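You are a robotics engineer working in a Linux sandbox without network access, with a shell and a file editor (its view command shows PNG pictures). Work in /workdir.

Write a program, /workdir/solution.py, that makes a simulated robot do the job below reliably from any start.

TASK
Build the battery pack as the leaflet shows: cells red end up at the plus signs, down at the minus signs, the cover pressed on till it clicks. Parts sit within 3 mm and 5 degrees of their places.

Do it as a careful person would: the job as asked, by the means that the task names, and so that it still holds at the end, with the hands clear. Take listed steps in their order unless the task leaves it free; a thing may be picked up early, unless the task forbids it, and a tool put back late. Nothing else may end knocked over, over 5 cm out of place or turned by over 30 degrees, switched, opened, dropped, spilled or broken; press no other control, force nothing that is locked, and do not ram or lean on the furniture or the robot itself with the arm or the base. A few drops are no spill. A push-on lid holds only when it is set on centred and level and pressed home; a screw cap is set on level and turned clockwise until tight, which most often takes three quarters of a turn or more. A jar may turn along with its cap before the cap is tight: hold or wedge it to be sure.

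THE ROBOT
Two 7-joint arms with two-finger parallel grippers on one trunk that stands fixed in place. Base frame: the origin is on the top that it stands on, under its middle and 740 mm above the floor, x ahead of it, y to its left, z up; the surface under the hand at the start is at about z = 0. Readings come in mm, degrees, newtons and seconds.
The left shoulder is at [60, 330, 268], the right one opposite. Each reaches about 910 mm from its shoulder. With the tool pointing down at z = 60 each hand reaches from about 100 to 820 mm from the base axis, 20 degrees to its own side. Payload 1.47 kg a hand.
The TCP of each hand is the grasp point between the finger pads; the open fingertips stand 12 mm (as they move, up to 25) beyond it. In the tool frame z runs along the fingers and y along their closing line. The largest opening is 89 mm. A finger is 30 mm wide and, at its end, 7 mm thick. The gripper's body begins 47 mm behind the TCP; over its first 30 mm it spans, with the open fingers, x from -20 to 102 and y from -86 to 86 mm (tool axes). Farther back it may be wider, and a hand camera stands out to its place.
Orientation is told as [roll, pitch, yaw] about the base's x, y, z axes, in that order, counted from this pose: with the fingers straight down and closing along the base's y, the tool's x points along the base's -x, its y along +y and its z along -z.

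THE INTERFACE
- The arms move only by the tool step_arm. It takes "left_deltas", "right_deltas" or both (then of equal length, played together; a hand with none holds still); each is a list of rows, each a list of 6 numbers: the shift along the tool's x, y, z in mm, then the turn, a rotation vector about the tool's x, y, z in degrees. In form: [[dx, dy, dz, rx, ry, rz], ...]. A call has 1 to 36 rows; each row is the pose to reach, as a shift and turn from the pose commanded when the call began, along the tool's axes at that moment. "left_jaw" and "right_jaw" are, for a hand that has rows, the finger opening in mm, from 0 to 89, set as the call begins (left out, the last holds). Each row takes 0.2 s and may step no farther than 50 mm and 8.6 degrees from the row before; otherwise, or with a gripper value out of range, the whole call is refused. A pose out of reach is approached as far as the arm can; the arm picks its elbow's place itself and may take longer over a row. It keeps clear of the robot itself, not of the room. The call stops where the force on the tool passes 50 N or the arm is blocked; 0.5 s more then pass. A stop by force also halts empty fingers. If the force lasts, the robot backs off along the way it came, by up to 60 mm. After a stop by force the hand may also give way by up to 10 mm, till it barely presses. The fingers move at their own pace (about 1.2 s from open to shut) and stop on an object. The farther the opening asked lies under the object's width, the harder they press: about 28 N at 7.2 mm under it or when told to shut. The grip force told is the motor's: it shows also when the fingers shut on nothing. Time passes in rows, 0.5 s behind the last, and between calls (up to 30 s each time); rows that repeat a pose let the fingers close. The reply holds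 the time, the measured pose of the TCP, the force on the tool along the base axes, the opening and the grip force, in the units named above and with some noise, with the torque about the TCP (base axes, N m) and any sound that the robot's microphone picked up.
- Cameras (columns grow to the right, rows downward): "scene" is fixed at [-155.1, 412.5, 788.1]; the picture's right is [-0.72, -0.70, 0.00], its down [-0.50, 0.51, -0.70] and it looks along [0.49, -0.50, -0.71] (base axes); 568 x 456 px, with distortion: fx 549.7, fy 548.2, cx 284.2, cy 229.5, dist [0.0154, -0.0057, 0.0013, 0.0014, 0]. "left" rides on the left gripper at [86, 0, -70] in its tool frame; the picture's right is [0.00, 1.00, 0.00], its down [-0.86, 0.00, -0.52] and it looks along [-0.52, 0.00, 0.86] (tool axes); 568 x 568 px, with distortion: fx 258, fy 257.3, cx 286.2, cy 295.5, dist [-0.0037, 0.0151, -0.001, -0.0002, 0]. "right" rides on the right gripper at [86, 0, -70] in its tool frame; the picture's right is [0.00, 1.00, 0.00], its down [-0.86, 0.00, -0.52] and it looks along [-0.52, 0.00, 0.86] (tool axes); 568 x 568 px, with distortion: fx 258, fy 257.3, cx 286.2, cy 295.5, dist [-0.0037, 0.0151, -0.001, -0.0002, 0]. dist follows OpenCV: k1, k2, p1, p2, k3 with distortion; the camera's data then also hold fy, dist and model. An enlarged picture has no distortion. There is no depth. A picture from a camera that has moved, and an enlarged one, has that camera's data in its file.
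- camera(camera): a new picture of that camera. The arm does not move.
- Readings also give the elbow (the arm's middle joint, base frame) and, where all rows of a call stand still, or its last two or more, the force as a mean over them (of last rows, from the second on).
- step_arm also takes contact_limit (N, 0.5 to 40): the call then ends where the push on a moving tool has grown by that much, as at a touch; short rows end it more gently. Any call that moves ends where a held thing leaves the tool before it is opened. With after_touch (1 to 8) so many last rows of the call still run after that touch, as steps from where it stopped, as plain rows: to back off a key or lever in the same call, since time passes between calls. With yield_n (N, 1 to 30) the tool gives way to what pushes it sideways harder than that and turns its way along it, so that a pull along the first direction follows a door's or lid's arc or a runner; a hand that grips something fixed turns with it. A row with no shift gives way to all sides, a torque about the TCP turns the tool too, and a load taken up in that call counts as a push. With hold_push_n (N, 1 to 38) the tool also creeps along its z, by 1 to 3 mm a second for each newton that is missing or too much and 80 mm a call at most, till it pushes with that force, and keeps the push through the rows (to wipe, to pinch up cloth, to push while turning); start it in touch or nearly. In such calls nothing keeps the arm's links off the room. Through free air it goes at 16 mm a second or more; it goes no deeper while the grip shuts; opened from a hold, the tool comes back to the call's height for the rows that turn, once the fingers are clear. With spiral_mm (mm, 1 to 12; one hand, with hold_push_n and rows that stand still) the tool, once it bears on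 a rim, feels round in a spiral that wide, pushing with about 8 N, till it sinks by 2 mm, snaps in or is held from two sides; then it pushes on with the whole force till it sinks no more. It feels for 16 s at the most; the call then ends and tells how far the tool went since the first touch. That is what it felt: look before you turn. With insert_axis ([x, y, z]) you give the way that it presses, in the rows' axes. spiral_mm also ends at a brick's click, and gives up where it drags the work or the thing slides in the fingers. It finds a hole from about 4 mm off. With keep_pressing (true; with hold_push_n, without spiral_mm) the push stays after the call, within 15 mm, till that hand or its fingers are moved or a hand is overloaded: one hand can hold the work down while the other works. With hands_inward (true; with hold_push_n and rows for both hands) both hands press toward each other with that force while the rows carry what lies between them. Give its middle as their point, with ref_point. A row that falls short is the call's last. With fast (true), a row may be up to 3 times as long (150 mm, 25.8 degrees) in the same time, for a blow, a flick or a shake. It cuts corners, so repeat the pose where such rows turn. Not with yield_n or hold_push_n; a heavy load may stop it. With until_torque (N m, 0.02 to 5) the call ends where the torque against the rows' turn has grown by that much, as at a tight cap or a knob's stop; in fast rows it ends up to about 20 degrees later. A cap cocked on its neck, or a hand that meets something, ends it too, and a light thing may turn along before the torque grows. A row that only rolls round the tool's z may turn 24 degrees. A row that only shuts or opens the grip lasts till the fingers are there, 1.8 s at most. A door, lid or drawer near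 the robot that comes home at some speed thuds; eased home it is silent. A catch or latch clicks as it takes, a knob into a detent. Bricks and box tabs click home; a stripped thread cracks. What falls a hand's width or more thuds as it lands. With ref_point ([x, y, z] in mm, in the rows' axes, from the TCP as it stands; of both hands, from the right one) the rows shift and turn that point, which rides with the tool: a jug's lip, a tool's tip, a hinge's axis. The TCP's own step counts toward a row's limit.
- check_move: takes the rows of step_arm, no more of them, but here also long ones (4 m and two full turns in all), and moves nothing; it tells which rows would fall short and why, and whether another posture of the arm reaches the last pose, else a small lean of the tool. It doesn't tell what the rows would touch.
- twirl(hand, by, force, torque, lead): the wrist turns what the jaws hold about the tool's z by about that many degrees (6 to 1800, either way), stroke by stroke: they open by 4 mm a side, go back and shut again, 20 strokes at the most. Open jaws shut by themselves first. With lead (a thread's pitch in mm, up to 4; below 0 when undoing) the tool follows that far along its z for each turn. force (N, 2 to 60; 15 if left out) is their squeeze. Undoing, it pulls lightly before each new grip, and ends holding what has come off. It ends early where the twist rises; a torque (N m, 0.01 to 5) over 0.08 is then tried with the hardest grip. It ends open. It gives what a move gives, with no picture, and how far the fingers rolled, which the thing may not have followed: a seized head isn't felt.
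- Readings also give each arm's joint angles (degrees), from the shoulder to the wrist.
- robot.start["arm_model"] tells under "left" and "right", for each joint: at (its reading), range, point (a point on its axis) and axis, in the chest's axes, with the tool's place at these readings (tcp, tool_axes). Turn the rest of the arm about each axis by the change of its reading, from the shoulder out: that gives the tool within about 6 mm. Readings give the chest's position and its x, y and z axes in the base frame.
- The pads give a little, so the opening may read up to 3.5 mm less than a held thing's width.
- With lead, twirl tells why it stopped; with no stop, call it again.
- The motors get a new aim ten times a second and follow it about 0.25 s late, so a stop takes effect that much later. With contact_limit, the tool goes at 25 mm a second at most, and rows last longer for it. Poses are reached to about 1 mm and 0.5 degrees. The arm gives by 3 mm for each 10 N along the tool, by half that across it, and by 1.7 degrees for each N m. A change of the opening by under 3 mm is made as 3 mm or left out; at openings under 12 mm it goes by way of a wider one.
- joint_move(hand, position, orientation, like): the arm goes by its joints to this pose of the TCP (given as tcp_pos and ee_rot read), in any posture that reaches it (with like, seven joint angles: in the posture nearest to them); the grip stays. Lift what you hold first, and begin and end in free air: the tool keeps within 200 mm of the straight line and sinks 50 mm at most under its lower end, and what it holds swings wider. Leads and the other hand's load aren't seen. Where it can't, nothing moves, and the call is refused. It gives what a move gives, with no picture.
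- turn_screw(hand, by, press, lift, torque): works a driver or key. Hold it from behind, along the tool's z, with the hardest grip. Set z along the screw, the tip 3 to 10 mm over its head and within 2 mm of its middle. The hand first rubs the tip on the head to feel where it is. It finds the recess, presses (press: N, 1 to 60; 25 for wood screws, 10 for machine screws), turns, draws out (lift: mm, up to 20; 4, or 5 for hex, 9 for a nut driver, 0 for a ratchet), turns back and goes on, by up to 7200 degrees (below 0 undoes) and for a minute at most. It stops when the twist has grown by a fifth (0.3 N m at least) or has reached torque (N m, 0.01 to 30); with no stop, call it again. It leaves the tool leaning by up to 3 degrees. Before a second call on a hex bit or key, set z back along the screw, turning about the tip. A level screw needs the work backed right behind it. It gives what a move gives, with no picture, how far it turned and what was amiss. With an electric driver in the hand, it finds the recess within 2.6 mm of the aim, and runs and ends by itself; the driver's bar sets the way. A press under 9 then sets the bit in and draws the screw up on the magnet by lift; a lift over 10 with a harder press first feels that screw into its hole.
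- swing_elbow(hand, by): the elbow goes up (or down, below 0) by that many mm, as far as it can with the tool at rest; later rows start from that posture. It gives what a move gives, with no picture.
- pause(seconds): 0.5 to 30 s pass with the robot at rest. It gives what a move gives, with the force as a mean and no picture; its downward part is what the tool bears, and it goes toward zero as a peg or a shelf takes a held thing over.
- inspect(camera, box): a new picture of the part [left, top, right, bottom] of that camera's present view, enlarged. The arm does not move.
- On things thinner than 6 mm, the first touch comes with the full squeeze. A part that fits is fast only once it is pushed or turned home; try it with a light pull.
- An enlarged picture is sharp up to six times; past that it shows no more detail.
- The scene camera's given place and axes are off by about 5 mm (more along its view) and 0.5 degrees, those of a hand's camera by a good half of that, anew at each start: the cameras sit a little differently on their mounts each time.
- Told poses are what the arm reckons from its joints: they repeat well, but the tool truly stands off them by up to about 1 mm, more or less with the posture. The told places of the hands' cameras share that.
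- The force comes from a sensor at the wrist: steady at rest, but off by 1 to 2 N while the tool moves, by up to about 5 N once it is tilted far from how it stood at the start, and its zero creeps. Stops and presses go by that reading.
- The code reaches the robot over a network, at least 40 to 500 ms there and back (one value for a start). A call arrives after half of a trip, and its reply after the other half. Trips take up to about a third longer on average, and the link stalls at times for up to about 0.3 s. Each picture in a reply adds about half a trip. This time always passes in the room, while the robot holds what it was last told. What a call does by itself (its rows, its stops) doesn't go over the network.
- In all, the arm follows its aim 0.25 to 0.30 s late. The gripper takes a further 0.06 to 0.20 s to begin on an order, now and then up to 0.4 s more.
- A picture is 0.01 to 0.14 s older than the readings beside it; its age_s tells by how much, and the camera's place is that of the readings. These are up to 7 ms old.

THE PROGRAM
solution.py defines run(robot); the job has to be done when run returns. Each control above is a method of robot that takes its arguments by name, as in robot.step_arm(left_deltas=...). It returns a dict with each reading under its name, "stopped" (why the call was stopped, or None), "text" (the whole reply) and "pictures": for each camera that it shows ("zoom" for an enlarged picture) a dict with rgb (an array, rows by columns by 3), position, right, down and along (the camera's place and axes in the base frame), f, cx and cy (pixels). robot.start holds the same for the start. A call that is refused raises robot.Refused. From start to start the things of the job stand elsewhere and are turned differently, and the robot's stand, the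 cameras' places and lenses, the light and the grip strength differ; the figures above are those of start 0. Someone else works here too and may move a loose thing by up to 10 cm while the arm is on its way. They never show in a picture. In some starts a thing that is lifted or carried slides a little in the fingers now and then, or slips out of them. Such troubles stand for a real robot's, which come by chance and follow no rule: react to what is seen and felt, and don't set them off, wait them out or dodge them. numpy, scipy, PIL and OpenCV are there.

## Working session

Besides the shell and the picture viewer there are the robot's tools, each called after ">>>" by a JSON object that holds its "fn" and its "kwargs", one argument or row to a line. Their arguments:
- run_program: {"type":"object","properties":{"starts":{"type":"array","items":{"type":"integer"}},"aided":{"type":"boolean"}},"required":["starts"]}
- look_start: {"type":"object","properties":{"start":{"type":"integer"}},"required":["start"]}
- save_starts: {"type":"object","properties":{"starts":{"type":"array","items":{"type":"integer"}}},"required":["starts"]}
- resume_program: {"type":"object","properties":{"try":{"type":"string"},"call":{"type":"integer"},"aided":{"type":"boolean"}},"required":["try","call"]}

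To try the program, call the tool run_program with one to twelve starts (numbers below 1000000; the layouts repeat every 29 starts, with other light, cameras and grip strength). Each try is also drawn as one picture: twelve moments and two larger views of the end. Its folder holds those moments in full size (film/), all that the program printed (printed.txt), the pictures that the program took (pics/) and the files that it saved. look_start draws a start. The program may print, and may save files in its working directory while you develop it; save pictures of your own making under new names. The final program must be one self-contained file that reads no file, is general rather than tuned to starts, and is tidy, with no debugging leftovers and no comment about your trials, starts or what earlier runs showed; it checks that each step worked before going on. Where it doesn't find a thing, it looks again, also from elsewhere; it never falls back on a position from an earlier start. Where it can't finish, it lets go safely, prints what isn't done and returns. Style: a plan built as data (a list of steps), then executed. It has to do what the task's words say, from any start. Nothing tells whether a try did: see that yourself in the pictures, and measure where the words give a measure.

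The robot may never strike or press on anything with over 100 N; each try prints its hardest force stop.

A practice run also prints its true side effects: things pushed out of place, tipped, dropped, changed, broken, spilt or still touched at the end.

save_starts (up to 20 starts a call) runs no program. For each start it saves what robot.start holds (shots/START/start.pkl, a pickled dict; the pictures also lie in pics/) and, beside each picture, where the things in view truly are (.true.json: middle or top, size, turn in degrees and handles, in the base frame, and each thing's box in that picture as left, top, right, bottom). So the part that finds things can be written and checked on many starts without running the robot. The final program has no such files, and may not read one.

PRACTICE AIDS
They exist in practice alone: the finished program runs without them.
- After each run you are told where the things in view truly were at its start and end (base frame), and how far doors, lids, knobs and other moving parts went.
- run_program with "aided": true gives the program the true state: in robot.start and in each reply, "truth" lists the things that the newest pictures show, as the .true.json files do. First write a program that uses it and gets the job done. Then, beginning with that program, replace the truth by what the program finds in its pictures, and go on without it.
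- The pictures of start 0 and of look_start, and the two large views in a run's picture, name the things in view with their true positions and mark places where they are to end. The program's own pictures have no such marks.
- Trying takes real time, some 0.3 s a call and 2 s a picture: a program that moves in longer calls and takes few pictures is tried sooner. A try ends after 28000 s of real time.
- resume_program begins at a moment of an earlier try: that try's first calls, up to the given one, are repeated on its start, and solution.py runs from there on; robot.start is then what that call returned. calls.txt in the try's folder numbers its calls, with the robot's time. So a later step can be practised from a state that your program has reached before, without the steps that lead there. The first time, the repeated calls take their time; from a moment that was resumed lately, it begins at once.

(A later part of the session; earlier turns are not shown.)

```bash
cd /workdir && cat src/c_housing.py src/d_parts.py
```

```text
# ---------------------------------------------------------------- the housing

# The housing's frame: the middle of its top face, x along it away from the red mark, y toward the slot.
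DECK_HEIGHT = 63.0
DECK = 134.0, 58.0
GRID_Y = -4.0
COLUMNS = (-42.0, -21.0, 0.0, 21.0, 42.0)
BORES = [(x, GRID_Y + y) for x in COLUMNS for y in (10.5, -10.5)]
BORE_RADIUS = 9.7
SLOT = 0.0, 21.0, 81.3, 5.2
RED_MARK = -59.5, -18.0, 8.0, 14.0
BENCH = np.array([20.0, -700.0]), np.array([620.0, 700.0])


def housing_outline(eye, up):
    edges = [circle_edge([x, y, 0], BORE_RADIUS, "dark") for x, y in BORES]
    edges += rectangle_edges([*SLOT[:2], 0], *SLOT[2:], "dark")
    edges += rectangle_edges([*RED_MARK[:2], 0], *RED_MARK[2:], "red")
    return edges + [e for e in rectangle_edges([0, 0, 0], *DECK, "dark") if (eye - e.points[0]) @ e.out[0] < 0]


def spot_housing(view, near=None):
    """The housing's rough pose in a view, sought everywhere or near a pose, and how sure that is."""
    pattern = paint(132, 57, 1, [(x, y, 2 * BORE_RADIUS, None, 0) for x, y in BORES] + [(*SLOT, 0), (*RED_MARK, 2)])
    layer = np.log(view.rgb[..., 0] + 15)
    if near is None:
        near, _ = match_pattern(view, layer, pattern, DECK_HEIGHT, *BENCH, range(0, 360, 6), 3)
    yaws = heading(near[:, 0]) + np.arange(-4, 5, 2)
    return match_pattern(view, layer, pattern, DECK_HEIGHT, near[:2, 3] - 100, near[:2, 3] + 100, yaws, 1.5)


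def calibrate(views, guesses):
    """The camera's true pose on its mount and the housing's pose, from views round the housing."""
    poses = [fit([v], housing_outline, g, (5, 5, 5, 1, 1, 3), (3, 2, 1, 0.7))[0] for v, g in zip(views, guesses)]
    matched = [match_edges(v, housing_outline, p, 0.7) for v, p in zip(views, poses)]
    start = mean_pose(guesses)

    def errors(x):
        where, correction = start @ from_row(x[:6]), from_row(x[6:12])
        parts = [misses(v, m, where, v.told @ correction @ from_row(play)) / 0.15
                 for v, m, play in zip(views, matched, x[12:].reshape(-1, 6))]
        return np.concatenate([np.arctan(np.concatenate(parts)), x / doubt])

    doubt = np.r_[50, 50, 0.2, 0.1, 0.1, 10, 4, 4, 4, 0.6, 0.6, 0.6, np.tile([0.2, 0.2, 0.2, 0.03, 0.03, 0.03], len(views))]
    x = least_squares(errors, first_calibration(views, poses, start), x_scale=np.minimum(doubt, 1)).x
    DBG('calib', x[6:12], (start @ from_row(x[:6]))[:3, 3], rotvec_of(start @ from_row(x[:6])), 'play', x[12:].reshape(-1, 6).std(axis=0), 'med', np.median(np.abs(errors(x))).round(2) * 0.15)
    return from_row(x[6:12]), start @ from_row(x[:6]), float(np.mean(np.abs(errors(x)) < 1))


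def first_calibration(views, poses, start):
    """Unknowns for `calibrate` that already explain each view by itself."""
    plays = [to_row(inverse(v.told) @ start @ inverse(p) @ v.camera) for v, p in zip(views, poses)]
    return np.concatenate([np.zeros(12), *plays])


# ---------------------------------------------------------------- the parts

# Each part's frame lies in its middle; once built in, its axes are the housing's.
# A cell's z points to its red end.
CELL_RADIUS, CELL_HALF, RED_BAND = 9.0, 32.5, 8.0


def cell_outline(eye, up):
    toward = unit(eye * [1, 1, 0])
    cosine = min(CELL_RADIUS / max(np.hypot(*eye[:2]), 1e-3), 1.0)
    shoulder = CELL_HALF - 0.5
    band = CELL_HALF - RED_BAND
    edges = []
    for z, tone, disc in ((shoulder, "red", 4.75), (-CELL_HALF, "green", 7.3)):
        rim = circle_edge([0, 0, z], CELL_RADIUS, tone, 40)
        near = rim.out @ toward > cosine
        if eye[2] / z > 1:
            edges.append(some_of(rim, ~near))
            if abs(unit(eye - z * EZ)[2]) > 0.4:
                edges.append(inside_out(circle_edge([0, 0, z], disc, tone, 12)))
        else:
            edges.append(some_of(rim._replace(out=np.tile(np.sign(z) * EZ, (40, 1))), near))
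    if cosine < 0.5:
        seam = circle_edge([0, 0, band], CELL_RADIUS, "red", 24)
        edges.append(some_of(seam._replace(out=np.tile(-EZ, (24, 1))), seam.out @ toward > cosine + 0.2))
        for side in (1, -1):
            out = cosine * toward + side * np.sqrt(1 - cosine ** 2) * np.cross(EZ, toward)
            edges += [line_edge(CELL_RADIUS * out + low * EZ, CELL_RADIUS * out + high * EZ, out, tone, 3)
                      for low, high, tone in ((-CELL_HALF, band, "green"), (band, shoulder, "red"))]
    return edges


def box_outline(size, tone, eye, up):
    """The edges round a box's shape, and those round its upper face, which is the best lit."""
    half, edges = np.array(size) / 2, []
    faces = sorted((sign * axis for axis in np.eye(3) for sign in (1, -1)), key=lambda face: -face @ up)
    for face, other in itertools.permutations(faces, 2):
        if face @ other == 0 and (eye - half * face) @ face > 0:
            hidden = (eye - half * other) @ other <= 0
            if hidden or face is faces[0] and face @ up > 0.85:
                middle, along = half * (face + other), half * np.cross(face, other)
                edges.append(line_edge(middle - along, middle + along, other + hidden * face, tone))
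    return edges


def board_outline(eye, up):
    return box_outline(BOARD.size, "blue", eye, up)


def cover_outline(eye, up):
    return box_outline(COVER.size, "red", eye, up)


def spacer_outline(eye, up):
    holes = [inside_out(circle_edge([x, y - GRID_Y, 4.5], 9.7, "white")) for x, y in BORES]
    return holes + rectangle_edges([0, 0, 4.5], *SPACER.size[:2], "white")


PLATE_PADS = (-10.5, 0, 39.6, 33.4), (32.2, 0, 39.6, 33.4)
PLATE_PLUS = -44.4, 0, 16.7, 32.8


def plate_outline(eye, up):
    edges = box_outline(PLATE.size, "yellow", eye, up)
    for (x, y, length, width), tone in zip((*PLATE_PADS, PLATE_PLUS), ("white", "white", "red")):
        edges += rectangle_edges([x, y, 2], length, width, tone)
    return edges


def cell_likeness(view, centres, axes):
    """How well the colours fit cells at these places, 0 to 1; an upright cell's foot may be hidden."""
    red, green = view.mask("red"), view.mask("green")
    plain = 1 - np.maximum(red, green)
    sight = view.eye - centres
    toward = unit(sight - (sight * axes).sum(axis=1, keepdims=True) * axes)
    basis = np.stack([toward, np.cross(axes, toward), axes], axis=1)

    def share(layer, points):
        return view.read(layer, centres[:, None] + np.asarray(points, float) @ basis).mean(axis=1)

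    def flank(zs):
        return [[CELL_RADIUS * np.cos(a), CELL_RADIUS * np.sin(a), z] for a in (-0.9, 0, 0.9) for z in zs]

    up = axes[0, 2]
    if abs(up) < 1:
        halo = np.r_[lattice([0], [-11.5, 11.5], range(-27, 28, 18)), lattice([0], [-4, 4], [-40, 40])]
        return share(green, flank(range(-29, 21, 8))) ** 2 * share(red, flank([27.5])) * share(plain, halo)
    top = up * CELL_HALF * EZ
    halo = np.r_[lattice([0], [-11.5, 11.5], [0, 15 * up]), 11.5 * ring(12)[3:10] + top]
    cap = share(red, np.r_[7.3 * ring(10) + top, flank([28])]) if up > 0 else (
        share(green, np.r_[8.3 * ring(6) + top, flank([-30, -27, -24])]) * share(plain, 4.5 * ring(6) + top))
    return share(green, flank(up * np.array([-10, 0, 9, 18]))) * cap * share(plain, halo)


def guess_cells(view):
    """Rough middles and axes of cells, from one view."""
    def seeds(mask, z):
        if not len(rows):
            return np.zeros((0, 3))
        points = np.unique(np.round(view.on_level(np.c_[columns, rows], z) / 2), axis=0) * 2
        return points[on_bench(points)]

    red, green = view.mask("red"), view.mask("green")
    per_mm = view.focal[0] / max(view.eye[2] - 40, 50)
    near_green = ndimage.distance_transform_edt(green == 0) < 14 * per_mm
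    near_red = ndimage.distance_transform_edt(red == 0) < 7 * per_mm
    trials = [(seeds(near_red & near_green, 74) - CELL_HALF * EZ, EZ),
              (seeds(near_green & (green == 0), 74) - CELL_HALF * EZ, -EZ)]
    for height, slope in ((14, 0), (60, 0), (44, 0.7), (14, -0.7)):
        bands = seeds(near_green & (red > 0), height)
        for axis in unit(ring(48) + slope * EZ):
            likely = view.read(green, bands - 28 * axis) * view.read(green, bands - 50 * axis) > 0.5
            trials.append((bands[likely] - 28 * axis, axis))
    rated = []
    for centres, axis in trials:
        if len(centres):
            likeness = cell_likeness(view, centres, np.tile(axis, (len(centres), 1)))
            rated += [(likeness[k], centres[k], axis) for k in np.nonzero(likeness > 0.25)[0]]
    guesses = []
    for _, centre, axis in sorted(rated, key=lambda entry: -entry[0]):
        if all(np.linalg.norm(centre - c) > 14 or axis @ a < 0.8 for c, a in guesses):
            guesses.append((centre, axis))
    return guesses


def settle_cell(views, eye, centre, axis):
    """Moves a guess made from one eye to where all the views agree best; gives its rating too."""
    def best_of(centres, axes):
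        seen = [np.where(v.shows(centres), cell_likeness(v, centres, axes), 0.2) for v in views]
        rating = np.mean(np.sqrt(seen), axis=0) ** 2 * (centres[:, 2] - 30 * np.abs(axes[:, 2]) > -1)
        best = np.argmax(rating)
        return rating[best], centres[best], axes[best]

    scatter = np.random.default_rng(0).normal(size=(2, 150, 3)) * np.linspace(0, 1, 150)[:, None]
    sight = unit(eye - centre)
    rating, centre, axis = best_of(centre + np.outer(np.arange(-36, 37, 2), sight), np.tile(axis, (37, 1)))
    for spread in (4, 3, 2, 1.5):
        if rating > 0.12:
            axes = unit(axis + scatter[1] * spread / 20 * (abs(axis[2]) < 1))
            rating, centre, axis = best_of(centre + scatter[0] * spread, axes)
    return rating, pose(centre, frame(axis, EZ + 0.001 * EX))


def spot_cells(views):
    """Rough poses of the cells in these views, standing, leaning or lying."""
    settled = [settle_cell(views, view.eye, *guess) for view in views for guess in guess_cells(view)]
    claimed = [np.zeros_like(view.free) for view in views]
    cells = []
    for rating, where in sorted(settled, key=lambda entry: -entry[0]):
        core = carry(where, np.outer([-28, -14, 0, 14, 28], EZ))
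        if rating > 0.25 and np.mean([v.read(layer, core) for v, layer in zip(views, claimed)]) < 0.5:
            DBG('   cell', round(rating, 2), where[:3, 3], where[:3, 2])
            cells.append(where)
            for view, layer in zip(views, claimed):
                view.fill(layer, carry(where, CELL.points), 1)
    return cells


WAYS = ring(24)[:, :2]


def blobs(view, colour, least):
    """How far each blob of a colour that spans `least` mm or more reaches along the WAYS, in pixels."""
    mask = cv2.morphologyEx(view.mask(colour).astype(np.uint8), cv2.MORPH_OPEN, np.ones((2, 2), np.uint8))
    mask = cv2.morphologyEx(mask, cv2.MORPH_CLOSE, np.ones((9, 9), np.uint8))
    extents = []
    for contour in cv2.findContours(mask, cv2.RETR_EXTERNAL, cv2.CHAIN_APPROX_SIMPLE)[0]:
        spread = view.on_level(contour[:, 0], 30)
        if least < np.linalg.norm(np.ptp(spread, axis=0)) < 5 * least and on_bench(spread.mean(axis=0)):
            extents.append(((contour[:, 0] - 1) @ WAYS.T).max(axis=0) + 0.5)
    return extents


def spot_shape(views, corners, colour, rests):
    """Rough poses of a convex shape of one colour, from the outlines of its blobs in two views."""
    rotations = np.array([turn(yaw * EZ) @ rest for rest in rests for yaw in range(-180, 0, 10)])
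    seen = [(view, extent) for view in views for extent in blobs(view, colour, 0.6 * np.ptp(corners[:, 0]))]
    found = []
    for pair in itertools.combinations(seen, 2):
        heights = np.arange(0, 120, 4)
        tracks = [np.concatenate([v.on_level(2 * extent @ WAYS / len(WAYS), z) for z in heights]) for v, extent in pair]
        misfit = np.linalg.norm(tracks[0] - tracks[1], axis=1)
        if pair[0][0] is pair[1][0] or misfit.min() > 20:
            continue

        def gaps(where):
            return np.concatenate([(extent - (v.project(carry(where, corners)) @ WAYS.T).max(axis=0))
                                   * np.linalg.norm(v.eye - where[:3, 3]) / v.focal[0] for v, extent in pair])

        starts = sorted((pose(tracks[0][np.argmin(misfit)], r) for r in rotations), key=lambda p: np.abs(gaps(p)).sum())
        for start in starts[:1]:
            row = least_squares(lambda r: np.r_[gaps(start @ from_row(r)), r[3:] / 8], np.zeros(6),
                                loss="soft_l1", max_nfev=20).x
            found.append((np.abs(gaps(start @ from_row(row))).mean(), start @ from_row(row)))
    return [where for error, where in sorted(found, key=lambda entry: entry[0])[:3] if error < 5]


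def spot_flat(views, pattern, thickness, yaws):
    """Rough poses of a flat part, from the pattern on its top."""
    found = []
    for view, foot in itertools.product(views, (17.0, 3.0)):
        area = view.on_level(lattice([0, view.rgb.shape[1]], [0, view.rgb.shape[0]], [0])[:, :2], foot)[:, :2]
        low, high = np.maximum(area.min(axis=0), BENCH[0]), np.minimum(area.max(axis=0), BENCH[1])
        rough, _ = match_pattern(view, view.tone("white"), pattern, foot + thickness, low, high, yaws, 3)
        where, likeness = match_pattern(view, view.tone("white"), pattern, foot + thickness, rough[:2, 3] - 90,
                                        rough[:2, 3] + 90, heading(rough[:, 0]) + np.arange(-4, 5, 2), 1.5)
        if likeness > 0.45:
            found.append(shifted(where, -thickness / 2 * EZ))
    return found


def spot_board(views):
    """Of a standing board, often only the top edge looks blue."""
    corners = box_corners(BOARD.size)
    return (spot_shape(views, corners[corners[:, 2] > 0], "blue", [np.eye(3)])
            + spot_shape(views, corners * [1, 1, 0.75] + 7 * EZ, "blue", [np.eye(3)])
            + spot_shape(views, corners, "blue", [turn(tilt * EX) for tilt in (0, 45, 90, 135)]))


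def spot_spacer(views):
    pattern = paint(118, 52, 0, [(0, 0, *SPACER.size[:2], 1)] + [(x, y - GRID_Y, 18.6, None, 0) for x, y in BORES])
    return spot_flat(views, pattern, SPACER.size[2], range(-180, 0, 6))


def spot_plate(views):
    cross = [(PLATE_PLUS[0], 0, 9, 3, 1), (PLATE_PLUS[0], 0, 3, 9, 1)]
    pattern = paint(134, 42, 0.3, [(0, 0, *PLATE.size[:2], 0)] + [(*pad, 1) for pad in PLATE_PADS] + cross)
    return spot_flat(views, pattern, PLATE.size[2], range(0, 360, 6))


def spot_cover(views):
    return [where for tilt in (0, 90) for where in spot_shape(views, box_corners(COVER.size), "red", [turn(tilt * EX)])]


def on_bench(points):
    return ((points[..., :2] > BENCH[0]) & (points[..., :2] < BENCH[1])).all(axis=-1)


def box_corners(size):
    return lattice(*[(-s / 2, s / 2) for s in size])


def box_points(size, centre=(0, 0, 0), spacing=6.0):
    """Points all over a box's faces."""
    points = lattice(*[np.linspace(-s / 2, s / 2, int(s / spacing) + 2) for s in size])
    return points[(np.abs(points) >= np.array(size) / 2).any(axis=1)] + centre


class Part:
    """A kind of part.

    `bite` is how deep the fingers take it, `entry` how far above its seat it first meets its guides,
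    `fall` how far it may slide home by itself, and `spins` the turns about z that leave it the same.
    """

    def __init__(self, name, size, outline, spot, bite, entry, fall, spins, points=None):
        self.name, self.size, self.outline, self.spot = name, np.array(size, float), outline, spot
        self.bite, self.entry, self.fall, self.spins = bite, entry, fall, spins
        self.points = box_points(size) if points is None else points


CELL = Part("cell", (18, 18, 65), cell_outline, spot_cells, 12, 45, 30, range(0, 360, 15),
            np.concatenate([CELL_RADIUS * ring(12) + z * EZ for z in np.linspace(-CELL_HALF, CELL_HALF, 11)]))
BOARD = Part("circuit board", (80, 4, 55), board_outline, spot_board, 14, 36, 26, [0])
SPACER = Part("spacer", (110, 44, 9), spacer_outline, spot_spacer, 6, 20.5, 19, [0, 180])
PLATE = Part("contact plate", (128, 36, 4), plate_outline, spot_plate, 5.5, 7.5, 5, [0])
COVER = Part("cover", (134, 58, 33), cover_outline, spot_cover, 22, 25, 0, [0, 180])


def find(part, views):
    """The poses of the parts of one kind that these views show."""
    fitted = []
    for guess in part.spot(views):
        level = levelled(guess, 1 if part is CELL else 20)
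        for start, tilt in ((level, 0.2), (guess, 4)) if part is not CELL else ((level, 0.2 if level[2, 0] < 0.1 else 4),):
            where, _ = fit(views, part.outline, start, (4, 4, 4, tilt, tilt, 3), (4, 2.5, 1.5), pose(start[:3, 3]))
            shares = [fit([view], part.outline, where, (0.8, 0.8, 0.8, 0.1, 0.1, 0.1), (1.5, 0.8))[1]
                      for view in views if view.shows(where[None, :3, 3])[0]]
            fitted.append((sum(shares) / max(len(shares), 1) - 0.01 * tilt, where))
            DBG('   fit', part.name, round(fitted[-1][0], 2), where[:3, 3], rotvec_of(where))
    found = [where for share, where in sorted(fitted, key=lambda entry: -entry[0]) if share > 0.4]
    return found if part is CELL else found[:1]
```

```bash
cd /workdir && cat src/f_room.py src/g_arm.py
```

```text
# ---------------------------------------------------------------- room for the hands

def finger_reach(opening):
    """How far the fingertips stand beyond the TCP."""
    return float(np.interp(opening, [0, 18, 30, 45, 60, 75, 89], [24.3, 25.3, 25.1, 23.8, 21.0, 17.3, 12.4]))


def gripper_boxes(opening):
    """Opposite corners of the boxes that hold one half of the gripper, from its tip back to the wrist."""
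    half, tip = opening / 2, finger_reach(opening)
    return np.array([[[-15, half, tip - 20], [15, half + 7.5, tip]],
                     [[-16, half, tip - 40], [16, half + 11, tip - 20]],
                     [[-18, half, tip - 52], [18, half + 24, tip - 40]],
                     [[-20, half, -47], [20, half + 38, tip - 52]],
                     [[-22, 0, -77], [22, max(half + 42, 66), -47]],
                     [[0, 0, -130], [104, 48, -58]],
                     [[-42, 0, -260], [42, 68, -77]]], float)


def gripper_corners(opening):
    return [lattice(*box.T) * [1, side, 1] for box in gripper_boxes(opening) for side in (1, -1)]


def gripper_points(opening):
    return np.concatenate([box_points(np.ptp(c, axis=0), c.mean(axis=0), 12) for c in gripper_corners(opening)])


def clearance(tool, opening, points):
    """The least distance from the gripper to the points; below 0 where they lie inside it."""
    local = carry(inverse(tool), points)[:, None]
    local[..., 1] = np.abs(local[..., 1])
    boxes = gripper_boxes(opening)
    gaps = np.maximum(boxes[:, 0] - local, local - boxes[:, 1])
    return float((np.linalg.norm(np.maximum(gaps, 0), axis=2) + np.minimum(gaps.max(axis=2), 0)).min())


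def crowding(room):
    """The cost of having only so many mm of room."""
    return 8 * max(5 - room, 0) + 100 * (room < 0.5)


# In the housing's frame: its deck and pins; its body and jig; the slope behind it where the leaflet stands.
DECK_POINTS = np.concatenate([box_points((*DECK, 0))[::2]] + [box_points((3, 3, 28), (x, GRID_Y, 14)) for x in (-60, 60)])
JIG_POINTS = np.concatenate([box_points((134, 66, 24), (0, 4, -18), 8), box_points((178, 76, 12), (0, 0, -37), 8),
                             box_points((220, 130, 0), (0, 0, -49))[::2]])
LEAFLET_POINTS = lattice(range(-300, 301, 20), [185], range(0, 200, 10)) @ [[1, 0, 0], [0, 1, 0], [0, 0.7, 1]]

Thing = namedtuple("Thing", "part where")


class Bench:
    """What is known of the things: `loose` in the base frame, `built` in the housing's."""

    def __init__(self, housing, shoulders):
        self.housing, self.loose, self.built = housing, [], []
        self.failed_picks = []
        self.columns = np.concatenate([(63 if z < 20 else 52) * ring(36) + [x, y, z]
                                       for x, y, _ in shoulders for z in range(10, 200, 20)])

    def loose_of(self, part):
        return [thing for thing in self.loose if thing.part is part]

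    def forget(self, thing):
        self.loose = [other for other in self.loose if other is not thing]

    def pack_points(self):
        points = np.concatenate([DECK_POINTS] + [carry(where, part.points) for part, where in self.built])
        return points[points[:, 2] >= 0]

    def hindrance(self, tool, opening, wanted):
        """The cost of bringing the gripper down to this pose, past all but the wanted thing."""
        groups = [(1, carry(thing.where, thing.part.points)) for thing in self.loose if thing is not wanted]
        groups += [(1, carry(self.housing, self.pack_points())), (1, carry(self.housing, JIG_POINTS)),
                   (1, self.columns), (0.15, carry(self.housing, LEAFLET_POINTS))]
        cost = 0.0
        for weight, points in groups:
            near = points[np.linalg.norm(points - tool[:3, 3], axis=1) < 220]
            if len(near):
                cost += weight * crowding(min(clearance(p, opening, near) for p in (tool, backed(tool, 30))))
        return cost


# ---------------------------------------------------------------- the arms

LENS = np.array([86.0, 0.0, -70.0])
ROW_MM, ROW_DEGREES, ROWS_A_CALL = 45.0, 8.0, 35
FREE_HEIGHT = 108.0

# A hold on a part: the tool's pose in the part's frame, and the width between the fingers.
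Grip = namedtuple("Grip", "part tool width")


class Lost(Trouble):
    """A part is not where it should be; it was last near this place."""

    def __init__(self, why, place):
        super().__init__(why)
        self.place = place


class Rig:
    """The robot and its newest readings."""

    def __init__(self, robot):
        self.robot, self.readings = robot, dict(robot.start)
        self.left, self.right = Arm(self, "left", 1), Arm(self, "right", -1)
        self.arms = self.left, self.right
        self.sounds = []

    def call(self, control, **arguments):
        try:
            reply = getattr(self.robot, control)(**arguments)
        except self.robot.Refused as refusal:
            raise Trouble(f"{control} was refused: {refusal}") from refusal
        self.readings.update(reply)
        if reply.get("heard"):
            self.sounds.append(str(reply["heard"]))
        if reply.get("heard") or reply.get("stopped"): DBG('  !', reply.get("heard"), str(reply.get("stopped"))[:120])
        return reply

    def other(self, arm):
        return self.right if arm is self.left else self.left


class Linkage:
    """The geometry of one arm."""

    def __init__(self, readings, name, side):
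        self.name, self.side = name, side
        self.model = {key: np.array(value, float) for key, value in readings["arm_model"][name].items()}
        self.chest = pose(readings["chest position"], np.array(readings["chest axes"]).T)
        self.flange = pose(self.model["tcp"], self.model["tool_axes"].T)
        self.shoulder = carry(self.chest, self.model["point"][0])
        self.work_yaw = 90.0 * side

    def chain(self, joints):
        """The tool's pose, and a point and the direction of each joint's axis."""
        link, points, axes = self.chest, [], []
        for angle, point, axis in zip(joints - self.model["at"], self.model["point"], self.model["axis"]):
            points.append(carry(link, point))
            axes.append(link[:3, :3] @ axis)
            rotation = turn(angle * axis)
            link = link @ pose(point - rotation @ point, rotation)
        return link @ self.flange, np.array(points), np.array(axes)

    def solve(self, joints, target, free=np.ones(7), rounds=25):
        """The joint angles that reach the pose with the least motion of the free joints, or None."""
        for _ in range(rounds):
            tool, points, axes = self.chain(joints)
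            error = np.r_[(target - tool)[:3, 3] / 300, cv2.Rodrigues(target[:3, :3] @ tool[:3, :3].T)[0][:, 0]]
            if np.linalg.norm(error) < 0.005:
                return joints
            slope = np.c_[np.cross(axes, tool[:3, 3] - points) / 300, axes].T * free
            change = np.degrees(slope.T @ np.linalg.solve(slope @ slope.T + 1e-5 * np.eye(6), error))
            joints = joints + change * min(1, 25 / np.abs(change).max())
        return None

    def postures(self, target, swings, flipped=False):
        """Joint angles that reach the pose, one set for each swing of the third joint that allows it."""
        for swing in swings:
            roll = self.side * self.twist(target)
            wrist = [180, -50, roll + 180] if flipped else [0, 60, roll]
            seed = np.array([-self.side * self.bearing(target) - swing, -20, swing, 130, *wrist], float)
            joints = self.solve(seed, target, np.arange(7) != 2)
            if joints is not None:
                joints[[0, 4, 6]] = wrap(joints[[0, 4, 6]])
                if self.slack(joints) > 2:
                    yield joints

    def slack(self, joints):
        """How many degrees are left to the nearest end of a joint's range."""
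        return np.minimum(joints - self.model["range"][:, 0], self.model["range"][:, 1] - joints).min()

    def margin(self, joints, poses):
        """How comfortably the arm follows the poses from these joint angles; below 0 it should not.

        The joints stay within their ranges, and the elbow high, off the trunk and not far out to the side.
        """
        margins = []
        for target in poses:
            joints = self.solve(joints, target, rounds=6)
            if joints is None:
                return -1000.0
            _, points, axes = self.chain(joints)
            elbow = points[3]
            outermost = max(self.side * self.shoulder[1], self.side * target[1, 3])
            margins += [8 * (self.slack(joints) - 2), elbow[2] - 330, np.hypot(*elbow[:2]) - 190,
                        outermost + 95 - self.side * elbow[1] - 70 * abs(axes[3, 1])]
        return min(margins)

    def awkwardness(self, tool):
        """The cost of reaching a pose; infinite where the arm cannot."""
        twist = abs(self.twist(tool))
        if twist > 165 or self.radius(backed(tool, 110)) < 140 + 20 * np.sin(np.radians(twist)):
            return np.inf
        for cost, swings, flipped in ((0, (0, 30, -30), False), (45, (30, -30), True)):
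            if next(self.postures(tool, swings, flipped), None) is not None:
                return cost + max(twist - 130, 0)
        return np.inf

    def radius(self, p):
        return np.hypot(*(p[:3, 3] - self.shoulder)[:2])

    def bearing(self, p):
        return heading(p[:3, 3] - self.shoulder)

    def twist(self, p):
        """Roughly the wrist's roll away from the middle of its range."""
        return wrap(yaw_and_lean(p)[0] - self.bearing(p) - 180)

    def off_work_yaw(self, p):
        return abs(wrap(heading(p[:, 1]) - 90 - self.work_yaw))

    def route(self, start, end, row_mm=ROW_MM):
        """Poses that ease from start to end round the shoulder, turning the way that the wrist allows."""
        ends = np.array([[self.radius(p), self.bearing(p), p[2, 3], self.twist(p) + self.bearing(p) + 180,
                          *yaw_and_lean(p)[1]] for p in (start, end)])
        change = ends[1] - ends[0]
        if abs(wrap(change[3])) < 10:
            change[3] = wrap(change[3])
        length = np.linalg.norm(change[:3] * [1, np.radians(ends[:, 0].max()), 1])
        count = int(np.ceil(max(length / row_mm, np.linalg.norm(change[3:] * [1, 1.2, 1.2, 1]) / ROW_DEGREES)))
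        speeds = np.r_[0.5, np.ones(count - 1), 0.5] if length > 20 else np.ones(max(count, 1))
        stations = ends[0] + np.outer(np.cumsum(speeds) / speeds.sum(), change)
        return [tool_pose([*(self.shoulder + radius * turn(bearing * EZ)[:, 0])[:2], z], yaw, lean)
                for radius, bearing, z, yaw, *lean in stations]

    def path(self, *poses):
        return [p for start, end in zip(poses, poses[1:]) if apart(start, end).max() > 0.05
                for p in self.route(start, end)] + [poses[-1]]


class Arm(Linkage):
    """One arm with its gripper and camera.

    `aim` is the pose last commanded, and `housing` the housing's pose as this arm reckons it.
    """

    def __init__(self, rig, name, side):
        super().__init__(rig.readings, name, side)
        self.rig = rig
        self.aim, self.grip, self.housing = self.measured, None, None
        self.correction = np.eye(4)
        self.lens = View(rig.readings["pictures"][name])
        self.mounts = [inverse(self.aim) @ self.lens.told]

    def reading(self, what):
        return np.array(self.rig.readings[f"{self.name}_{what}"], float)

    @property
    def measured(self):
        rotation = Rotation.from_euler("xyz", self.reading("ee_rot"), degrees=True).as_matrix()
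        return pose(self.reading("tcp_pos"), rotation @ POINT_DOWN)

    @property
    def opening(self):
        return float(self.reading("grip_width"))

    # -- moving

    def step(self, poses, jaw=None, **options):
        """One call of step_arm through these poses; tells why it stopped, if it did."""
        options[f"{self.name}_deltas"] = [to_row(inverse(self.aim) @ p).tolist() for p in poses]
        if jaw is not None:
            options[f"{self.name}_jaw"] = float(np.clip(jaw, 0, 89))
        stopped = self.rig.call("step_arm", **options)["stopped"]
        error = to_row(inverse(poses[-1]) @ self.measured)
        self.aim = poses[-1] @ from_row(np.where(np.abs(error) > [1.2, 1.2, 1.2, 0.6, 0.6, 0.6], 1, 0.3) * error)
        self.check_grip()
        return stopped

    def check_grip(self):
        if self.grip and self.opening < max(self.grip.width - 4.5, 1.5):
            name, self.grip = self.grip.part.name, None
            raise Lost(f"the {name} is not between the fingers", self.measured[:3, 3])

    def play(self, poses, jaw=None, **options):
        """Goes through any number of poses; tells why it stopped, if it did."""
        while poses:
            count = 1
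            while count < min(len(poses), ROWS_A_CALL) and apart(self.aim, poses[count])[1] < 165:
                count += 1
            stopped = self.step(poses[:count], jaw, **options)
            if stopped:
                return stopped
            poses, jaw = poses[count:], None
        return None

    def move(self, *targets, jaw=None):
        """Moves through free air."""
        for _ in range(2):
            stopped = self.play(self.path(self.aim, *targets), jaw)
            if stopped:
                raise Trouble(f"the {self.name} arm was {stopped}")
            short = apart(targets[-1], self.measured)
            if (short < (5, 3)).all():
                return
            if (short > (25, 10)).any():
                break
            targets, jaw = targets[-1:], None
        raise Trouble(f"the {self.name} arm fell short of its aim")

    def feel(self, target, limit, row_mm=5.0):
        """Moves slowly until the push has grown by the limit; tells whether it touched something."""
        return bool(self.play(self.route(self.aim, target, row_mm), contact_limit=limit))

    def lowest(self, tool):
        """The height of the lowest point of the gripper and its load."""
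        points = gripper_corners(self.opening)
        if self.grip:
            points.append(carry(inverse(self.grip.tool), self.grip.part.points))
        return carry(tool, np.concatenate(points))[:, 2].min()

    def aloft(self, tool, height=FREE_HEIGHT):
        return shifted(tool, max(height - self.lowest(tool), 0) * EZ)

    def travel(self, target, jaw=None, then=None):
        """Goes up, across and down to a pose, in a posture that also suits the pose to come `then`."""
        way = [self.aloft(target), target]
        ahead = way if then is None else [*way, then]
        joints = self.reading("joint angles")
        margin = self.margin(joints, self.path(self.aim, self.aloft(self.aim), *ahead))
        if margin < 0 or joints[5] < 0:
            self.change_posture(ahead, margin)
        self.move(self.aloft(self.aim), *way, jaw=jaw)

    def change_posture(self, ahead, margin):
        """Takes the posture that suits the coming poses best; a wrist is only flipped high up."""
        now = self.reading("joint angles")
        best, choice = min(margin, 40) - 45 * (now[5] < 0) + 5, None
        for flipped in (False, True):
            start = self.aloft(self.aim, FREE_HEIGHT + 30)
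            if flipped != (now[5] < 0):
                start = tool_pose(self.shoulder + [290, -40 * self.side, 20], 180 - 45 * self.side)
            poses = self.path(start, *ahead)
            for joints in self.postures(start, range(-60, 61, 15), flipped) if best < 0 else ():
                merit = min(self.margin(joints, poses), 40) - 45 * flipped - abs(joints[2] - now[2]) / 15
                if merit > best:
                    best, choice = merit, (start, joints)
        DBG('  posture', self.name, round(margin), '->', round(best), now.round(), choice and choice[1].round())
        if choice:
            self.move(self.aloft(self.aim), choice[0])
            self.take_posture(*choice)

    def take_posture(self, target, joints):
        angles = Rotation.from_matrix(target[:3, :3] @ POINT_DOWN).as_euler("xyz", degrees=True)
        stopped = self.rig.call("joint_move", hand=self.name, position=target[:3, 3].tolist(),
                                orientation=angles.tolist(), like=joints.tolist())["stopped"]
        self.aim = self.measured
        self.check_grip()
        if stopped:
            raise Trouble(f"the {self.name} arm was {stopped}")

    def set_jaw(self, opening):
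        self.step([self.aim], opening)

    def let_go(self, gap):
        self.grip = None
        self.set_jaw(self.opening + gap)

    # -- looking

    def tool_at(self, view):
        """The tool's pose when the picture was taken."""
        return view.told @ inverse(mean_pose(self.mounts[-12:]))

    def look_at(self, points):
        """An enlarged picture that holds these points, with the fingers marked as hiding what is behind."""
        pixels = self.lens.project(points, self.measured @ self.mounts[-1] @ self.correction)
        limit = np.array(self.lens.rgb.shape[1::-1])
        pixels = np.clip(pixels, 0, limit)
        size = int(np.clip(np.ptp(pixels, axis=0).max(), 96, limit.min()))
        left, top = np.clip((pixels.min(axis=0) + pixels.max(axis=0) - size) / 2, 0, limit - size).astype(int).tolist()
        reply = self.rig.call("inspect", camera=self.name, box=[left, top, left + size, top + size])
        view = View(reply["pictures"]["zoom"], self.correction)
        self.mounts.append(inverse(self.measured) @ view.told)
        for corners in gripper_corners(self.opening)[:8]:
            view.fill(view.free, carry(self.measured, corners), 0)
        return view


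def vantage(point, height, yaw, slant=0.0):
    """The upright tool pose whose camera sees the point from this height, `slant` off the vertical."""
    tool = tool_pose((0, 0, 0), yaw)
    eye = point + height * (EZ + np.tan(np.radians(slant)) * tool[:3, 0])
    return shifted(tool, eye - tool[:3, :3] @ LENS)


def box_round(where, half_sizes):
    return carry(where, lattice(*[(-h, h) for h in half_sizes]))
```

```bash
cd /workdir && cat src/h_grips.py src/i_job.py
```

```text
# ---------------------------------------------------------------- choosing grips

HANDOVER_COST = 150.0
RELEASE_GAP = 6.0
MEETING_PLACE = np.array([320.0, 0.0, 215.0])

Pick = namedtuple("Pick", "arm thing grip opening")
Seating = namedtuple("Seating", "seat release")


def cheapest(options, price):
    """The least cost and its outcome; options are (cost so far, option) and `price` tells the rest."""
    best = np.inf, None
    for cost, option in sorted(options, key=lambda entry: entry[0]):
        if cost + 9 >= best[0]:
            break
        rest, outcome = price(option)
        if cost + rest < best[0]:
            best = cost + rest, outcome
    return best


def grips(part, leans):
    """The ways to hold a part, each with a cost for being off its middle or aslant."""
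    axes = [sign * axis for axis in np.eye(3) for sign in (1, -1)]
    for approach in axes:
        end_on = part is CELL and approach[2] != 0
        for closing in ring(24) if end_on else [axis for axis in axes if axis @ approach == 0]:
            across = np.cross(closing, approach)
            length, width, depth = part.size if end_on else np.abs([across, closing, approach]) @ part.size
            if width > 82:
                continue
            offsets = [0] if length < 30 else [0, -0.2, 0.2, -0.38, 0.38]
            for offset, lean in itertools.product(offsets, leans):
                pinch = (min(part.bite, depth + 1.5) - depth / 2) * approach + offset * length * across
                rotation = np.stack([across, closing, approach], axis=1) @ turn(lean * EY)
                tool = pose(pinch - rotation @ [-lean / 3, 0, finger_reach(width)], rotation)
                yield 60 * abs(offset) + 0.3 * abs(lean) + 40 * (width > 60), Grip(part, tool, width)


class Planner:
    """Finds the easiest way to bring one part from the bench to its seat."""

    def __init__(self, rig, bench, part, seat):
        self.rig, self.bench, self.part, self.seat = rig, bench, part, seat
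        self.pack = bench.pack_points()

    def handovers(self, grip):
        """How often a part held so must at least change hands before it can be put in from above."""
        upturn = angle_between((self.seat @ grip.tool)[:3, 2], -EZ)
        return int(upturn > 38) + int(upturn > 125)

    def seating(self, arm, grip):
        """How to turn the part at its seat, and how far above it the fingers have to let go."""
        def fits(seat, lift):
            tool = shifted(seat @ grip.tool, lift * EZ)
            return all(clearance(tool, grip.width + gap, self.pack) > 1.6 for gap in (0, RELEASE_GAP))

        def price(seat):
            low, high = 0.0, self.part.fall
            if not fits(seat, high + 1.5):
                return np.inf, None
            while high - low > 0.5:
                middle = (low + high) / 2
                low, high = (low, middle) if fits(seat, middle) else (middle, high)
            return 0.5 * high + arm.awkwardness(arm.housing @ seat @ grip.tool), Seating(seat, high)

        if self.handovers(grip):
            return np.inf, None
        seats = [self.seat @ pose(rotation=turn(spin * EZ)) for spin in self.part.spins]
        return cheapest([(arm.off_work_yaw(arm.housing @ seat @ grip.tool) / 10, seat) for seat in seats], price)

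    def handover(self, giver, grip, most):
        """Where to hold the part out, and how the other hand takes it."""
        taker, giving = self.rig.other(giver), carry(grip.tool, gripper_points(grip.width + RELEASE_GAP))

        def price(new):
            a, b = grip.tool[:3, 2], new.tool[:3, 2]
            where = pose(MEETING_PLACE, frame(-EZ, -giver.side * EY) @ frame(a + b, a - b).T)
            opening = min(new.width + 16, 89)
            cost = taker.awkwardness(where @ new.tool) + giver.awkwardness(where @ grip.tool)
            room = clearance(new.tool, opening, giving) if cost < np.inf else 0
            if room < 3:
                return np.inf, None
            cost += crowding(room - 3) + taker.off_work_yaw(where @ new.tool) / 20 + self.onward(taker, new, most - 1)
            return cost - HANDOVER_COST * self.handovers(new), Pick(taker, Thing(self.part, where), new, opening)

        return cheapest([(cost + HANDOVER_COST * (1 + self.handovers(new)), new) for cost, new in grips(self.part, [0])
                         if self.handovers(new) < most and 35 < angle_between(grip.tool[:3, 2], new.tool[:3, 2]) < 125], price)

    def onward(self, arm, grip, most=2):
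        """The cost from this grip to the seat."""
        cost = self.seating(arm, grip)[0]
        for allowed in range(1, most + 1):
            if cost == np.inf:
                cost = self.handover(arm, grip, allowed)[0]
        return cost

    def pick(self, things):
        """Which of the things to pick up, with which hand and how."""
        def price(option):
            arm, thing, grip = option
            tool = thing.where @ grip.tool
            cost = arm.awkwardness(tool) + 80 * sum((apart(tool, p) < (10, 12)).all() for p in self.bench.failed_picks)
            if cost == np.inf:
                return cost, None
            openings = [(0, min(grip.width + 16, 89)), (10, grip.width + 7)]
            hindrance, opening = cheapest(openings, lambda width: (self.bench.hindrance(tool, width, thing), width))
            return cost + hindrance, Pick(arm, thing, grip, opening)

        options = []
        for thing, (cost, grip) in itertools.product(things, grips(self.part, np.arange(-30, 31, 7.5))):
            tool = thing.where @ grip.tool
            if tool[2, 2] < -0.75:
                cost += angle_between(tool[:3, 2], -EZ) + HANDOVER_COST * self.handovers(grip)
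                for arm in self.rig.arms:
                    trespass = max(arm.side * (self.bench.housing[1, 3] - tool[1, 3]), 0)
                    if trespass < 170:
                        options.append((cost + trespass / 3 + arm.off_work_yaw(tool) / 10, (arm, thing, grip)))
        for _ in range(12):
            cost, pick = cheapest(options, price)
            if pick is None:
                break
            if self.onward(pick.arm, pick.grip) < np.inf:
                DBG('  pick', round(cost), pick.arm.name, pick.thing.where[:3, 3], 'tool', (pick.thing.where @ pick.grip.tool)[:3, 3], *np.round(np.hstack(yaw_and_lean(pick.thing.where @ pick.grip.tool))), 'open', pick.opening)
                return pick
            options = [entry for entry in options if entry[1][0] is not pick.arm or entry[1][2] is not pick.grip]
        raise Trouble(f"no hand can get hold of the {self.part.name}")


# ---------------------------------------------------------------- the job

TRIES = 7
HOVER_HEIGHT = 36.0
NUDGES = [(0, 0), (0.9, 0), (-0.9, 0), (0, 0.9), (0, -0.9), *(1.3 * ring(8)[1::2, :2]), *(2 * ring(10)[:, :2])]


class Job:
    """The steps that the plan is made of."""

    def __init__(self, robot):
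        self.rig, self.bench = Rig(robot), None

    # -- getting ready

    def find_housing(self):
        spotted = [spot_housing(View(picture)) for picture in self.rig.readings["pictures"].values()]
        for arm, y in itertools.product(self.rig.arms, (160, 300)):
            if max(likeness for _, likeness in spotted) < 0.65:
                arm.travel(tool_pose([340, y * arm.side, 320], 180))
                spotted.append(spot_housing(arm.look_at(box_round(pose([340, 0, 0]), (150, 400, 0)))))
        where, likeness = max(spotted, key=lambda entry: entry[1])
        if likeness < 0.6:
            raise Trouble("the housing is nowhere to be seen")
        self.bench = Bench(where, [arm.shoulder for arm in self.rig.arms])

    def parking(self, arm):
        return tool_pose([340, self.bench.housing[1, 3] + 360 * arm.side, 270], arm.work_yaw)

    def ready_arms(self):
        """Parks both arms with their joints far from the ends of their ranges."""
        for arm in sorted(self.rig.arms, key=lambda a: a.side * (a.aim - self.parking(a))[1, 3]):
            parked = self.parking(arm)
            way_in = arm.path(parked, tool_pose(self.bench.housing[:3, 3] + 120 * EZ, arm.work_yaw))
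            try:
                arm.take_posture(parked, max(arm.postures(parked, range(-30, 46, 15)), key=lambda j: arm.margin(j, way_in)))
            except Trouble:
                arm.travel(parked)

    def park(self, arm):
        if apart(arm.aim, self.parking(arm))[0] > 70:
            arm.travel(self.parking(arm))

    def make_way_for(self, arm):
        self.park(self.rig.other(arm))

    def measure_housing(self, hand):
        """Looks at the empty housing from several sides, which also tells how the camera sits on the hand."""
        arm = getattr(self.rig, hand)
        self.make_way_for(arm)
        views, guesses = [], []
        for swing, height, slant in ((75, 165, 22), (0, 150, 22), (-70, 160, 26), (-20, 190, 30), (40, 140, 28), (0, 200, 16)):
            try:
                arm.travel(vantage(self.bench.housing[:3, 3], height, arm.work_yaw + swing * arm.side, slant), 89)
            except Trouble:
                continue
            view = arm.look_at(box_round(self.bench.housing, (85, 50, 0)))
            guess, likeness = spot_housing(view, self.bench.housing)
            if likeness < 0.6:
                guess, likeness = spot_housing(view)
            if likeness > 0.6:
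                views.append(view)
                guesses.append(guess)
                self.bench.housing = guess
            if len(views) >= 3:
                arm.correction, arm.housing, agreement = calibrate(views, guesses)
                DBG('agreement', agreement)
                if agreement > 0.75:
                    self.bench.housing = arm.housing
                    return
        raise Trouble(f"the {hand} camera gives no steady view of the housing")

    # -- finding the parts

    def still_needed(self, part):
        return sum(p is part for _, p, _ in LEAFLET) - sum(thing.part is part for thing in self.bench.built)

    def survey(self, spot):
        """Looks at the bench round a spot from three places and notes the parts there."""
        middle = self.bench.housing[1, 3]
        arm = self.rig.left if spot[1] > middle - 60 else self.rig.right
        self.make_way_for(arm)
        x, out = np.clip(spot[0], 345, 375), min(arm.side * (spot[1] - middle), 320)
        stations = [tool_pose([x + dx, middle + arm.side * (out + dy), 240], arm.work_yaw)
                    for dx, dy in ((-60, -50), (70, -30), (-20, 90))]
        views = []
        while stations:
            stations.sort(key=lambda station: apart(arm.aim, station)[0])
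            arm.travel(stations.pop(0), 89)
            views.append(arm.look_at(box_round(pose([*spot[:2], 30]), (185, 160, 0))))
        DBG('survey', spot)
        for part in (CELL, BOARD, SPACER, PLATE, COVER):
            found = find(part, views) if self.still_needed(part) else []
            for thing in self.bench.loose_of(part):
                in_view = sum(view.shows(box_round(thing.where, part.size / 2)).all() for view in views) >= 2
                if in_view or any(part is not CELL or apart(thing.where, where)[0] < 15 for where in found):
                    self.bench.forget(thing)
            self.bench.loose += [Thing(part, where) for where in found]

    def search(self, part, last_seen):
        """Surveys where a part was last seen, then the bench round the housing, till all its kind are found."""
        housing = self.bench.housing[:3, 3]
        side = 1 if part in (CELL, BOARD) else -1
        if last_seen is not None:
            self.survey(last_seen)
        for dx, dy in ((-25, 265), (-25, 20), (-25, -265), (-190, 100), (-190, -140), (-25, 480), (130, 330)):
            if len(self.bench.loose_of(part)) >= self.still_needed(part):
                break
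            self.survey(housing + [dx, side * dy, 0])
        if not self.bench.loose_of(part):
            raise Trouble(f"no loose {part.name} is to be seen")

    # -- handling

    def take(self, pick):
        """From just short of a thing, looks at it once more and closes the fingers on it."""
        arm, (part, where), grip, _ = pick
        view = arm.look_at(box_round(where, part.size / 2 + 12))
        seen, share = fit([view], part.outline, where, (2.5, 2.5, 2, 1, 1, 2), (5, 3, 1.5, 0.8), pose(where[:3, 3]))
        DBG('  take', round(share, 2), to_row(inverse(where) @ seen))
        if share < 0.4:
            raise Lost(f"the {part.name} is no longer where it was seen", where[:3, 3])
        seen = levelled(seen)
        target = arm.aloft(seen @ grip.tool, 1.0 + finger_reach(grip.width) - finger_reach(arm.opening))
        lined_up = backed(target, (target - arm.aim)[:3, 3] @ target[:3, 2] - 5)
        if arm.play(arm.route(arm.aim, lined_up, 5) + arm.route(lined_up, target, 5), contact_limit=5):
            short = (target - arm.measured)[:3, 3] @ target[:3, 2]
            DBG('  touched, short', short)
            if short > 3.5:
                raise Lost(f"the fingers met something on their way to the {part.name}", where[:3, 3])
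        arm.set_jaw(0)
        DBG('  shut', arm.opening, arm.reading('gripper_force'), arm.reading('contact_force'))
        if not max(grip.width - 4, 1.5) < arm.opening < grip.width + 3:
            arm.set_jaw(pick.opening)
            raise Lost(f"the fingers did not close squarely on the {part.name}", where[:3, 3])
        held = inverse(arm.measured) @ seen
        held[1, 3] = 0
        arm.grip = grip._replace(tool=inverse(held))

    def pick_up(self, planner):
        pick = planner.pick(self.bench.loose_of(planner.part))
        arm, tool = pick.arm, pick.thing.where @ pick.grip.tool
        self.make_way_for(arm)
        self.bench.failed_picks.append(tool)
        arm.travel(backed(tool, planner.part.bite + 16), pick.opening, then=tool)
        self.bench.forget(pick.thing)
        self.take(pick)
        if arm.feel(shifted(arm.aim, 22 * EZ), 12):
            arm.let_go(pick.opening - arm.opening)
            raise Lost(f"the {planner.part.name} does not come free", tool[:3, 3])
        self.bench.failed_picks.pop()
        return arm

    def measure_grip(self, arm):
        """Sees how the part sits in the fingers now; it can only have slid along the pads."""
        part = arm.grip.part
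        view = arm.look_at(box_round(arm.measured @ inverse(arm.grip.tool), part.size / 2 + 14))
        tool = arm.tool_at(view)
        expected, pads = tool @ inverse(arm.grip.tool), backed(tool, part.bite / 2 - finger_reach(arm.opening))
        best, best_share = expected, 0.0
        for slide, tilt in itertools.product((0, 5), (0, 7, -7, 15, -15, 25, -25)):
            guess = pads @ from_row([0, 0, slide, 0, tilt, 0]) @ inverse(pads) @ expected
            seen, share = fit([view], part.outline, guess, (2, 1, 2, 0.5, 3, 0.5), (4, 2, 1, 0.7), pads)
            if share > best_share:
                best, best_share = seen, share
            if share > 0.6:
                break
        DBG('  in hand', round(best_share, 2), to_row(inverse(pads) @ best @ inverse(expected) @ pads))
        if best_share > 0.3:
            arm.grip = arm.grip._replace(tool=inverse(best) @ tool)

    def hand_over(self, planner, giver):
        """Passes the part to the other hand, which takes it from another side."""
        _, pick = planner.handover(giver, giver.grip, 2)
        if pick is None:
            raise Trouble(f"the other hand cannot take the {planner.part.name}")
        taker = pick.arm
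        self.make_way_for(giver)
        giver.travel(pick.thing.where @ giver.grip.tool)
        self.measure_grip(giver)
        pick = pick._replace(thing=Thing(planner.part, giver.measured @ inverse(giver.grip.tool)))
        tool = pick.thing.where @ pick.grip.tool
        DBG('  handover', *np.round(np.hstack(yaw_and_lean(giver.aim))), '|', *np.round(np.hstack(yaw_and_lean(tool))))
        taker.travel(backed(tool, 80), pick.opening, then=tool)
        try:
            taker.move(backed(tool, planner.part.bite + 16))
            giver.check_grip()
            self.take(pick)
        except Trouble:
            taker.move(backed(tool, 80))
            raise
        giver.let_go(12)
        giver.move(backed(giver.aim, 70))
        return taker

    def line_up(self, planner, arm):
        """Holds the part above its seat; gives the seating, or None if this grip will not do."""
        for looked in range(4):
            _, seating = planner.seating(arm, arm.grip)
            if seating is None:
                return None
            home = arm.housing @ seating.seat @ arm.grip.tool
            hover = arm.aloft(home, DECK_HEIGHT + HOVER_HEIGHT)
            if looked and (apart(hover, arm.aim) < (4, 3)).all():
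                return seating
            if looked:
                arm.move(hover)
            else:
                self.make_way_for(arm)
                arm.travel(hover, then=home)
            self.measure_grip(arm)
        raise Trouble(f"the {planner.part.name} does not sit still in the fingers")

    def insert(self, arm, seating):
        """Lowers the part into its guides, nudging it aside where it catches on their rim."""
        part = arm.grip.part
        home = arm.housing @ seating.seat @ arm.grip.tool

        def height():
            return arm.measured[2, 3] - home[2, 3]

        enough = max(seating.release + 1.5, part.fall, 3.0)
        start = height()
        for nudge in NUDGES:
            line = shifted(home, turn(heading(home[:, 0]) * EZ) @ [*nudge, 0])
            reached = np.inf
            while True:
                slow = np.arange(part.entry + 2, part.entry - 3, -1.5)
                levels = np.r_[np.arange(start, slow[0] + 1, -5), slow, np.arange(slow[-1] - 4, 0, -4)]
                levels = [start, *levels[(levels < start) & (levels > seating.release)], seating.release]
                arm.play([shifted(line, z * EZ) for z in levels], contact_limit=5)
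                DBG('  insert', np.round(nudge, 1), (arm.measured - home)[:3, 3], 'rel', seating.release, arm.reading('contact_force'))
                if height() < enough:
                    return
                if height() > reached - 1:
                    break
                reached = start = height()
            start = max(height(), part.entry) + 2
            arm.move(shifted(line, start * EZ))
        raise Trouble(f"the {part.name} does not go in")

    def press_home(self, arm):
        """Presses the held cover down until it clicks; a light pull shows if a silent one holds."""
        self.rig.sounds.clear()
        for force in (26, 38):
            arm.step([arm.aim] * 9, hold_push_n=force)
            DBG('  press', force, arm.measured[:3, 3], arm.reading('contact_force'))
            if any(word in sound for sound in self.rig.sounds for word in ("snap", "click")):
                return
        if not arm.feel(shifted(arm.aim, 6 * EZ), 3.5, 0.5):
            raise Trouble("the cover does not click")

    def sits(self, view, arm, part, seat):
        """Whether the top of such a part is seen at this seat."""
        def top(eye, up):
            level = seat[2, 3] + part.size[2] / 2 - 5
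            return [some_of(edge, carry(seat, edge.points)[:, 2] > level) for edge in part.outline(eye, up)]

        home = arm.housing @ seat
        seen, share = fit([view], top, home, (0.8, 0.8, 2, 0.7, 0.7, 0.7), (2.5, 1.2, 0.7))
        DBG('  sits', round(share, 2), to_row(inverse(home) @ seen))
        return share > 0.45 and (apart(home, seen) < (2.8, 3)).all()

    def put_in(self, planner, arm):
        """Brings the held part to its seat, lets go and looks whether it is there."""
        part = planner.part
        for _ in range(4):
            seating = self.line_up(planner, arm)
            if seating:
                break
            arm = self.hand_over(planner, arm)
        else:
            raise Trouble(f"no grip lets the {part.name} go in")
        self.insert(arm, seating)
        if part is COVER:
            self.press_home(arm)
        arm.let_go(RELEASE_GAP)
        home = arm.housing @ planner.seat
        if part is CELL:
            arm.move(arm.aloft(arm.aim, FREE_HEIGHT + 15))
        else:
            arm.move(arm.aloft(arm.aim), vantage(home[:3, 3], 170, arm.work_yaw, 18))
        if not self.sits(arm.look_at(box_round(home, part.size / 2 + 10)), arm, part, planner.seat):
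            raise Lost(f"the {part.name} is not seen in its place", home[:3, 3])

    def build_in(self, part, seat):
        """Fetches one part and seats it, starting over from what is seen whenever that goes wrong."""
        planner, last_seen = Planner(self.rig, self.bench, part, seat), None
        self.bench.failed_picks.clear()
        for _ in range(TRIES):
            try:
                holder = next((arm for arm in self.rig.arms if arm.grip), None)
                if holder is None:
                    self.search(part, last_seen)
                    last_seen = None
                    holder = self.pick_up(planner)
                self.put_in(planner, holder)
                self.bench.built.append(Thing(part, seat))
                return
            except Trouble as trouble:
                print(f"Trying again: {trouble}.")
                last_seen = trouble.place if isinstance(trouble, Lost) else last_seen
        raise Trouble(f"the {part.name} is not in its place after {TRIES} tries")

    def withdraw(self):
        for arm in self.rig.arms:
            self.park(arm)


# ---------------------------------------------------------------- the plan

SIGNS = dict(zip(COLUMNS, "+-+-+"))

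# The leaflet's order: what goes in, and its seat in the housing's frame.
LEAFLET = [(f"cell, red end {end}, in bore {number}", CELL, pose([x, y, -12.3], turn(flip * EX)))
           for sign, end, flip in (("+", "up", 0), ("-", "down", 180))
           for number, (x, y) in enumerate(BORES, 1) if SIGNS[x] == sign]
LEAFLET += [("circuit board in its slot", BOARD, pose([*SLOT[:2], -8.3])),
            ("spacer over the cells", SPACER, pose([0, GRID_Y, 4.5])),
            ("contact plate on the pins", PLATE, pose([0, GRID_Y, 22.7])),
            ("cover pressed on", COVER, pose([0, 0, 16.5]))]

Step = namedtuple("Step", "title action arguments")


def make_plan():
    return [Step("housing found", Job.find_housing, ()),
            Step("arms ready", Job.ready_arms, ()),
            *(Step(f"housing measured by the {hand} hand", Job.measure_housing, (hand,)) for hand in ("right", "left")),
            *(Step(title, Job.build_in, (part, seat)) for title, part, seat in LEAFLET)]


def run(robot):
    job, plan = Job(robot), make_plan()
    for number, step in enumerate(plan):
        try:
            step.action(job, *step.arguments)
        except Trouble as trouble:
            print(f"Stopped: {trouble}. Not done: {'; '.join(left.title for left in plan[number:])}.")
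            break
        print(f"Done: {step.title}.")
    job.withdraw()
```

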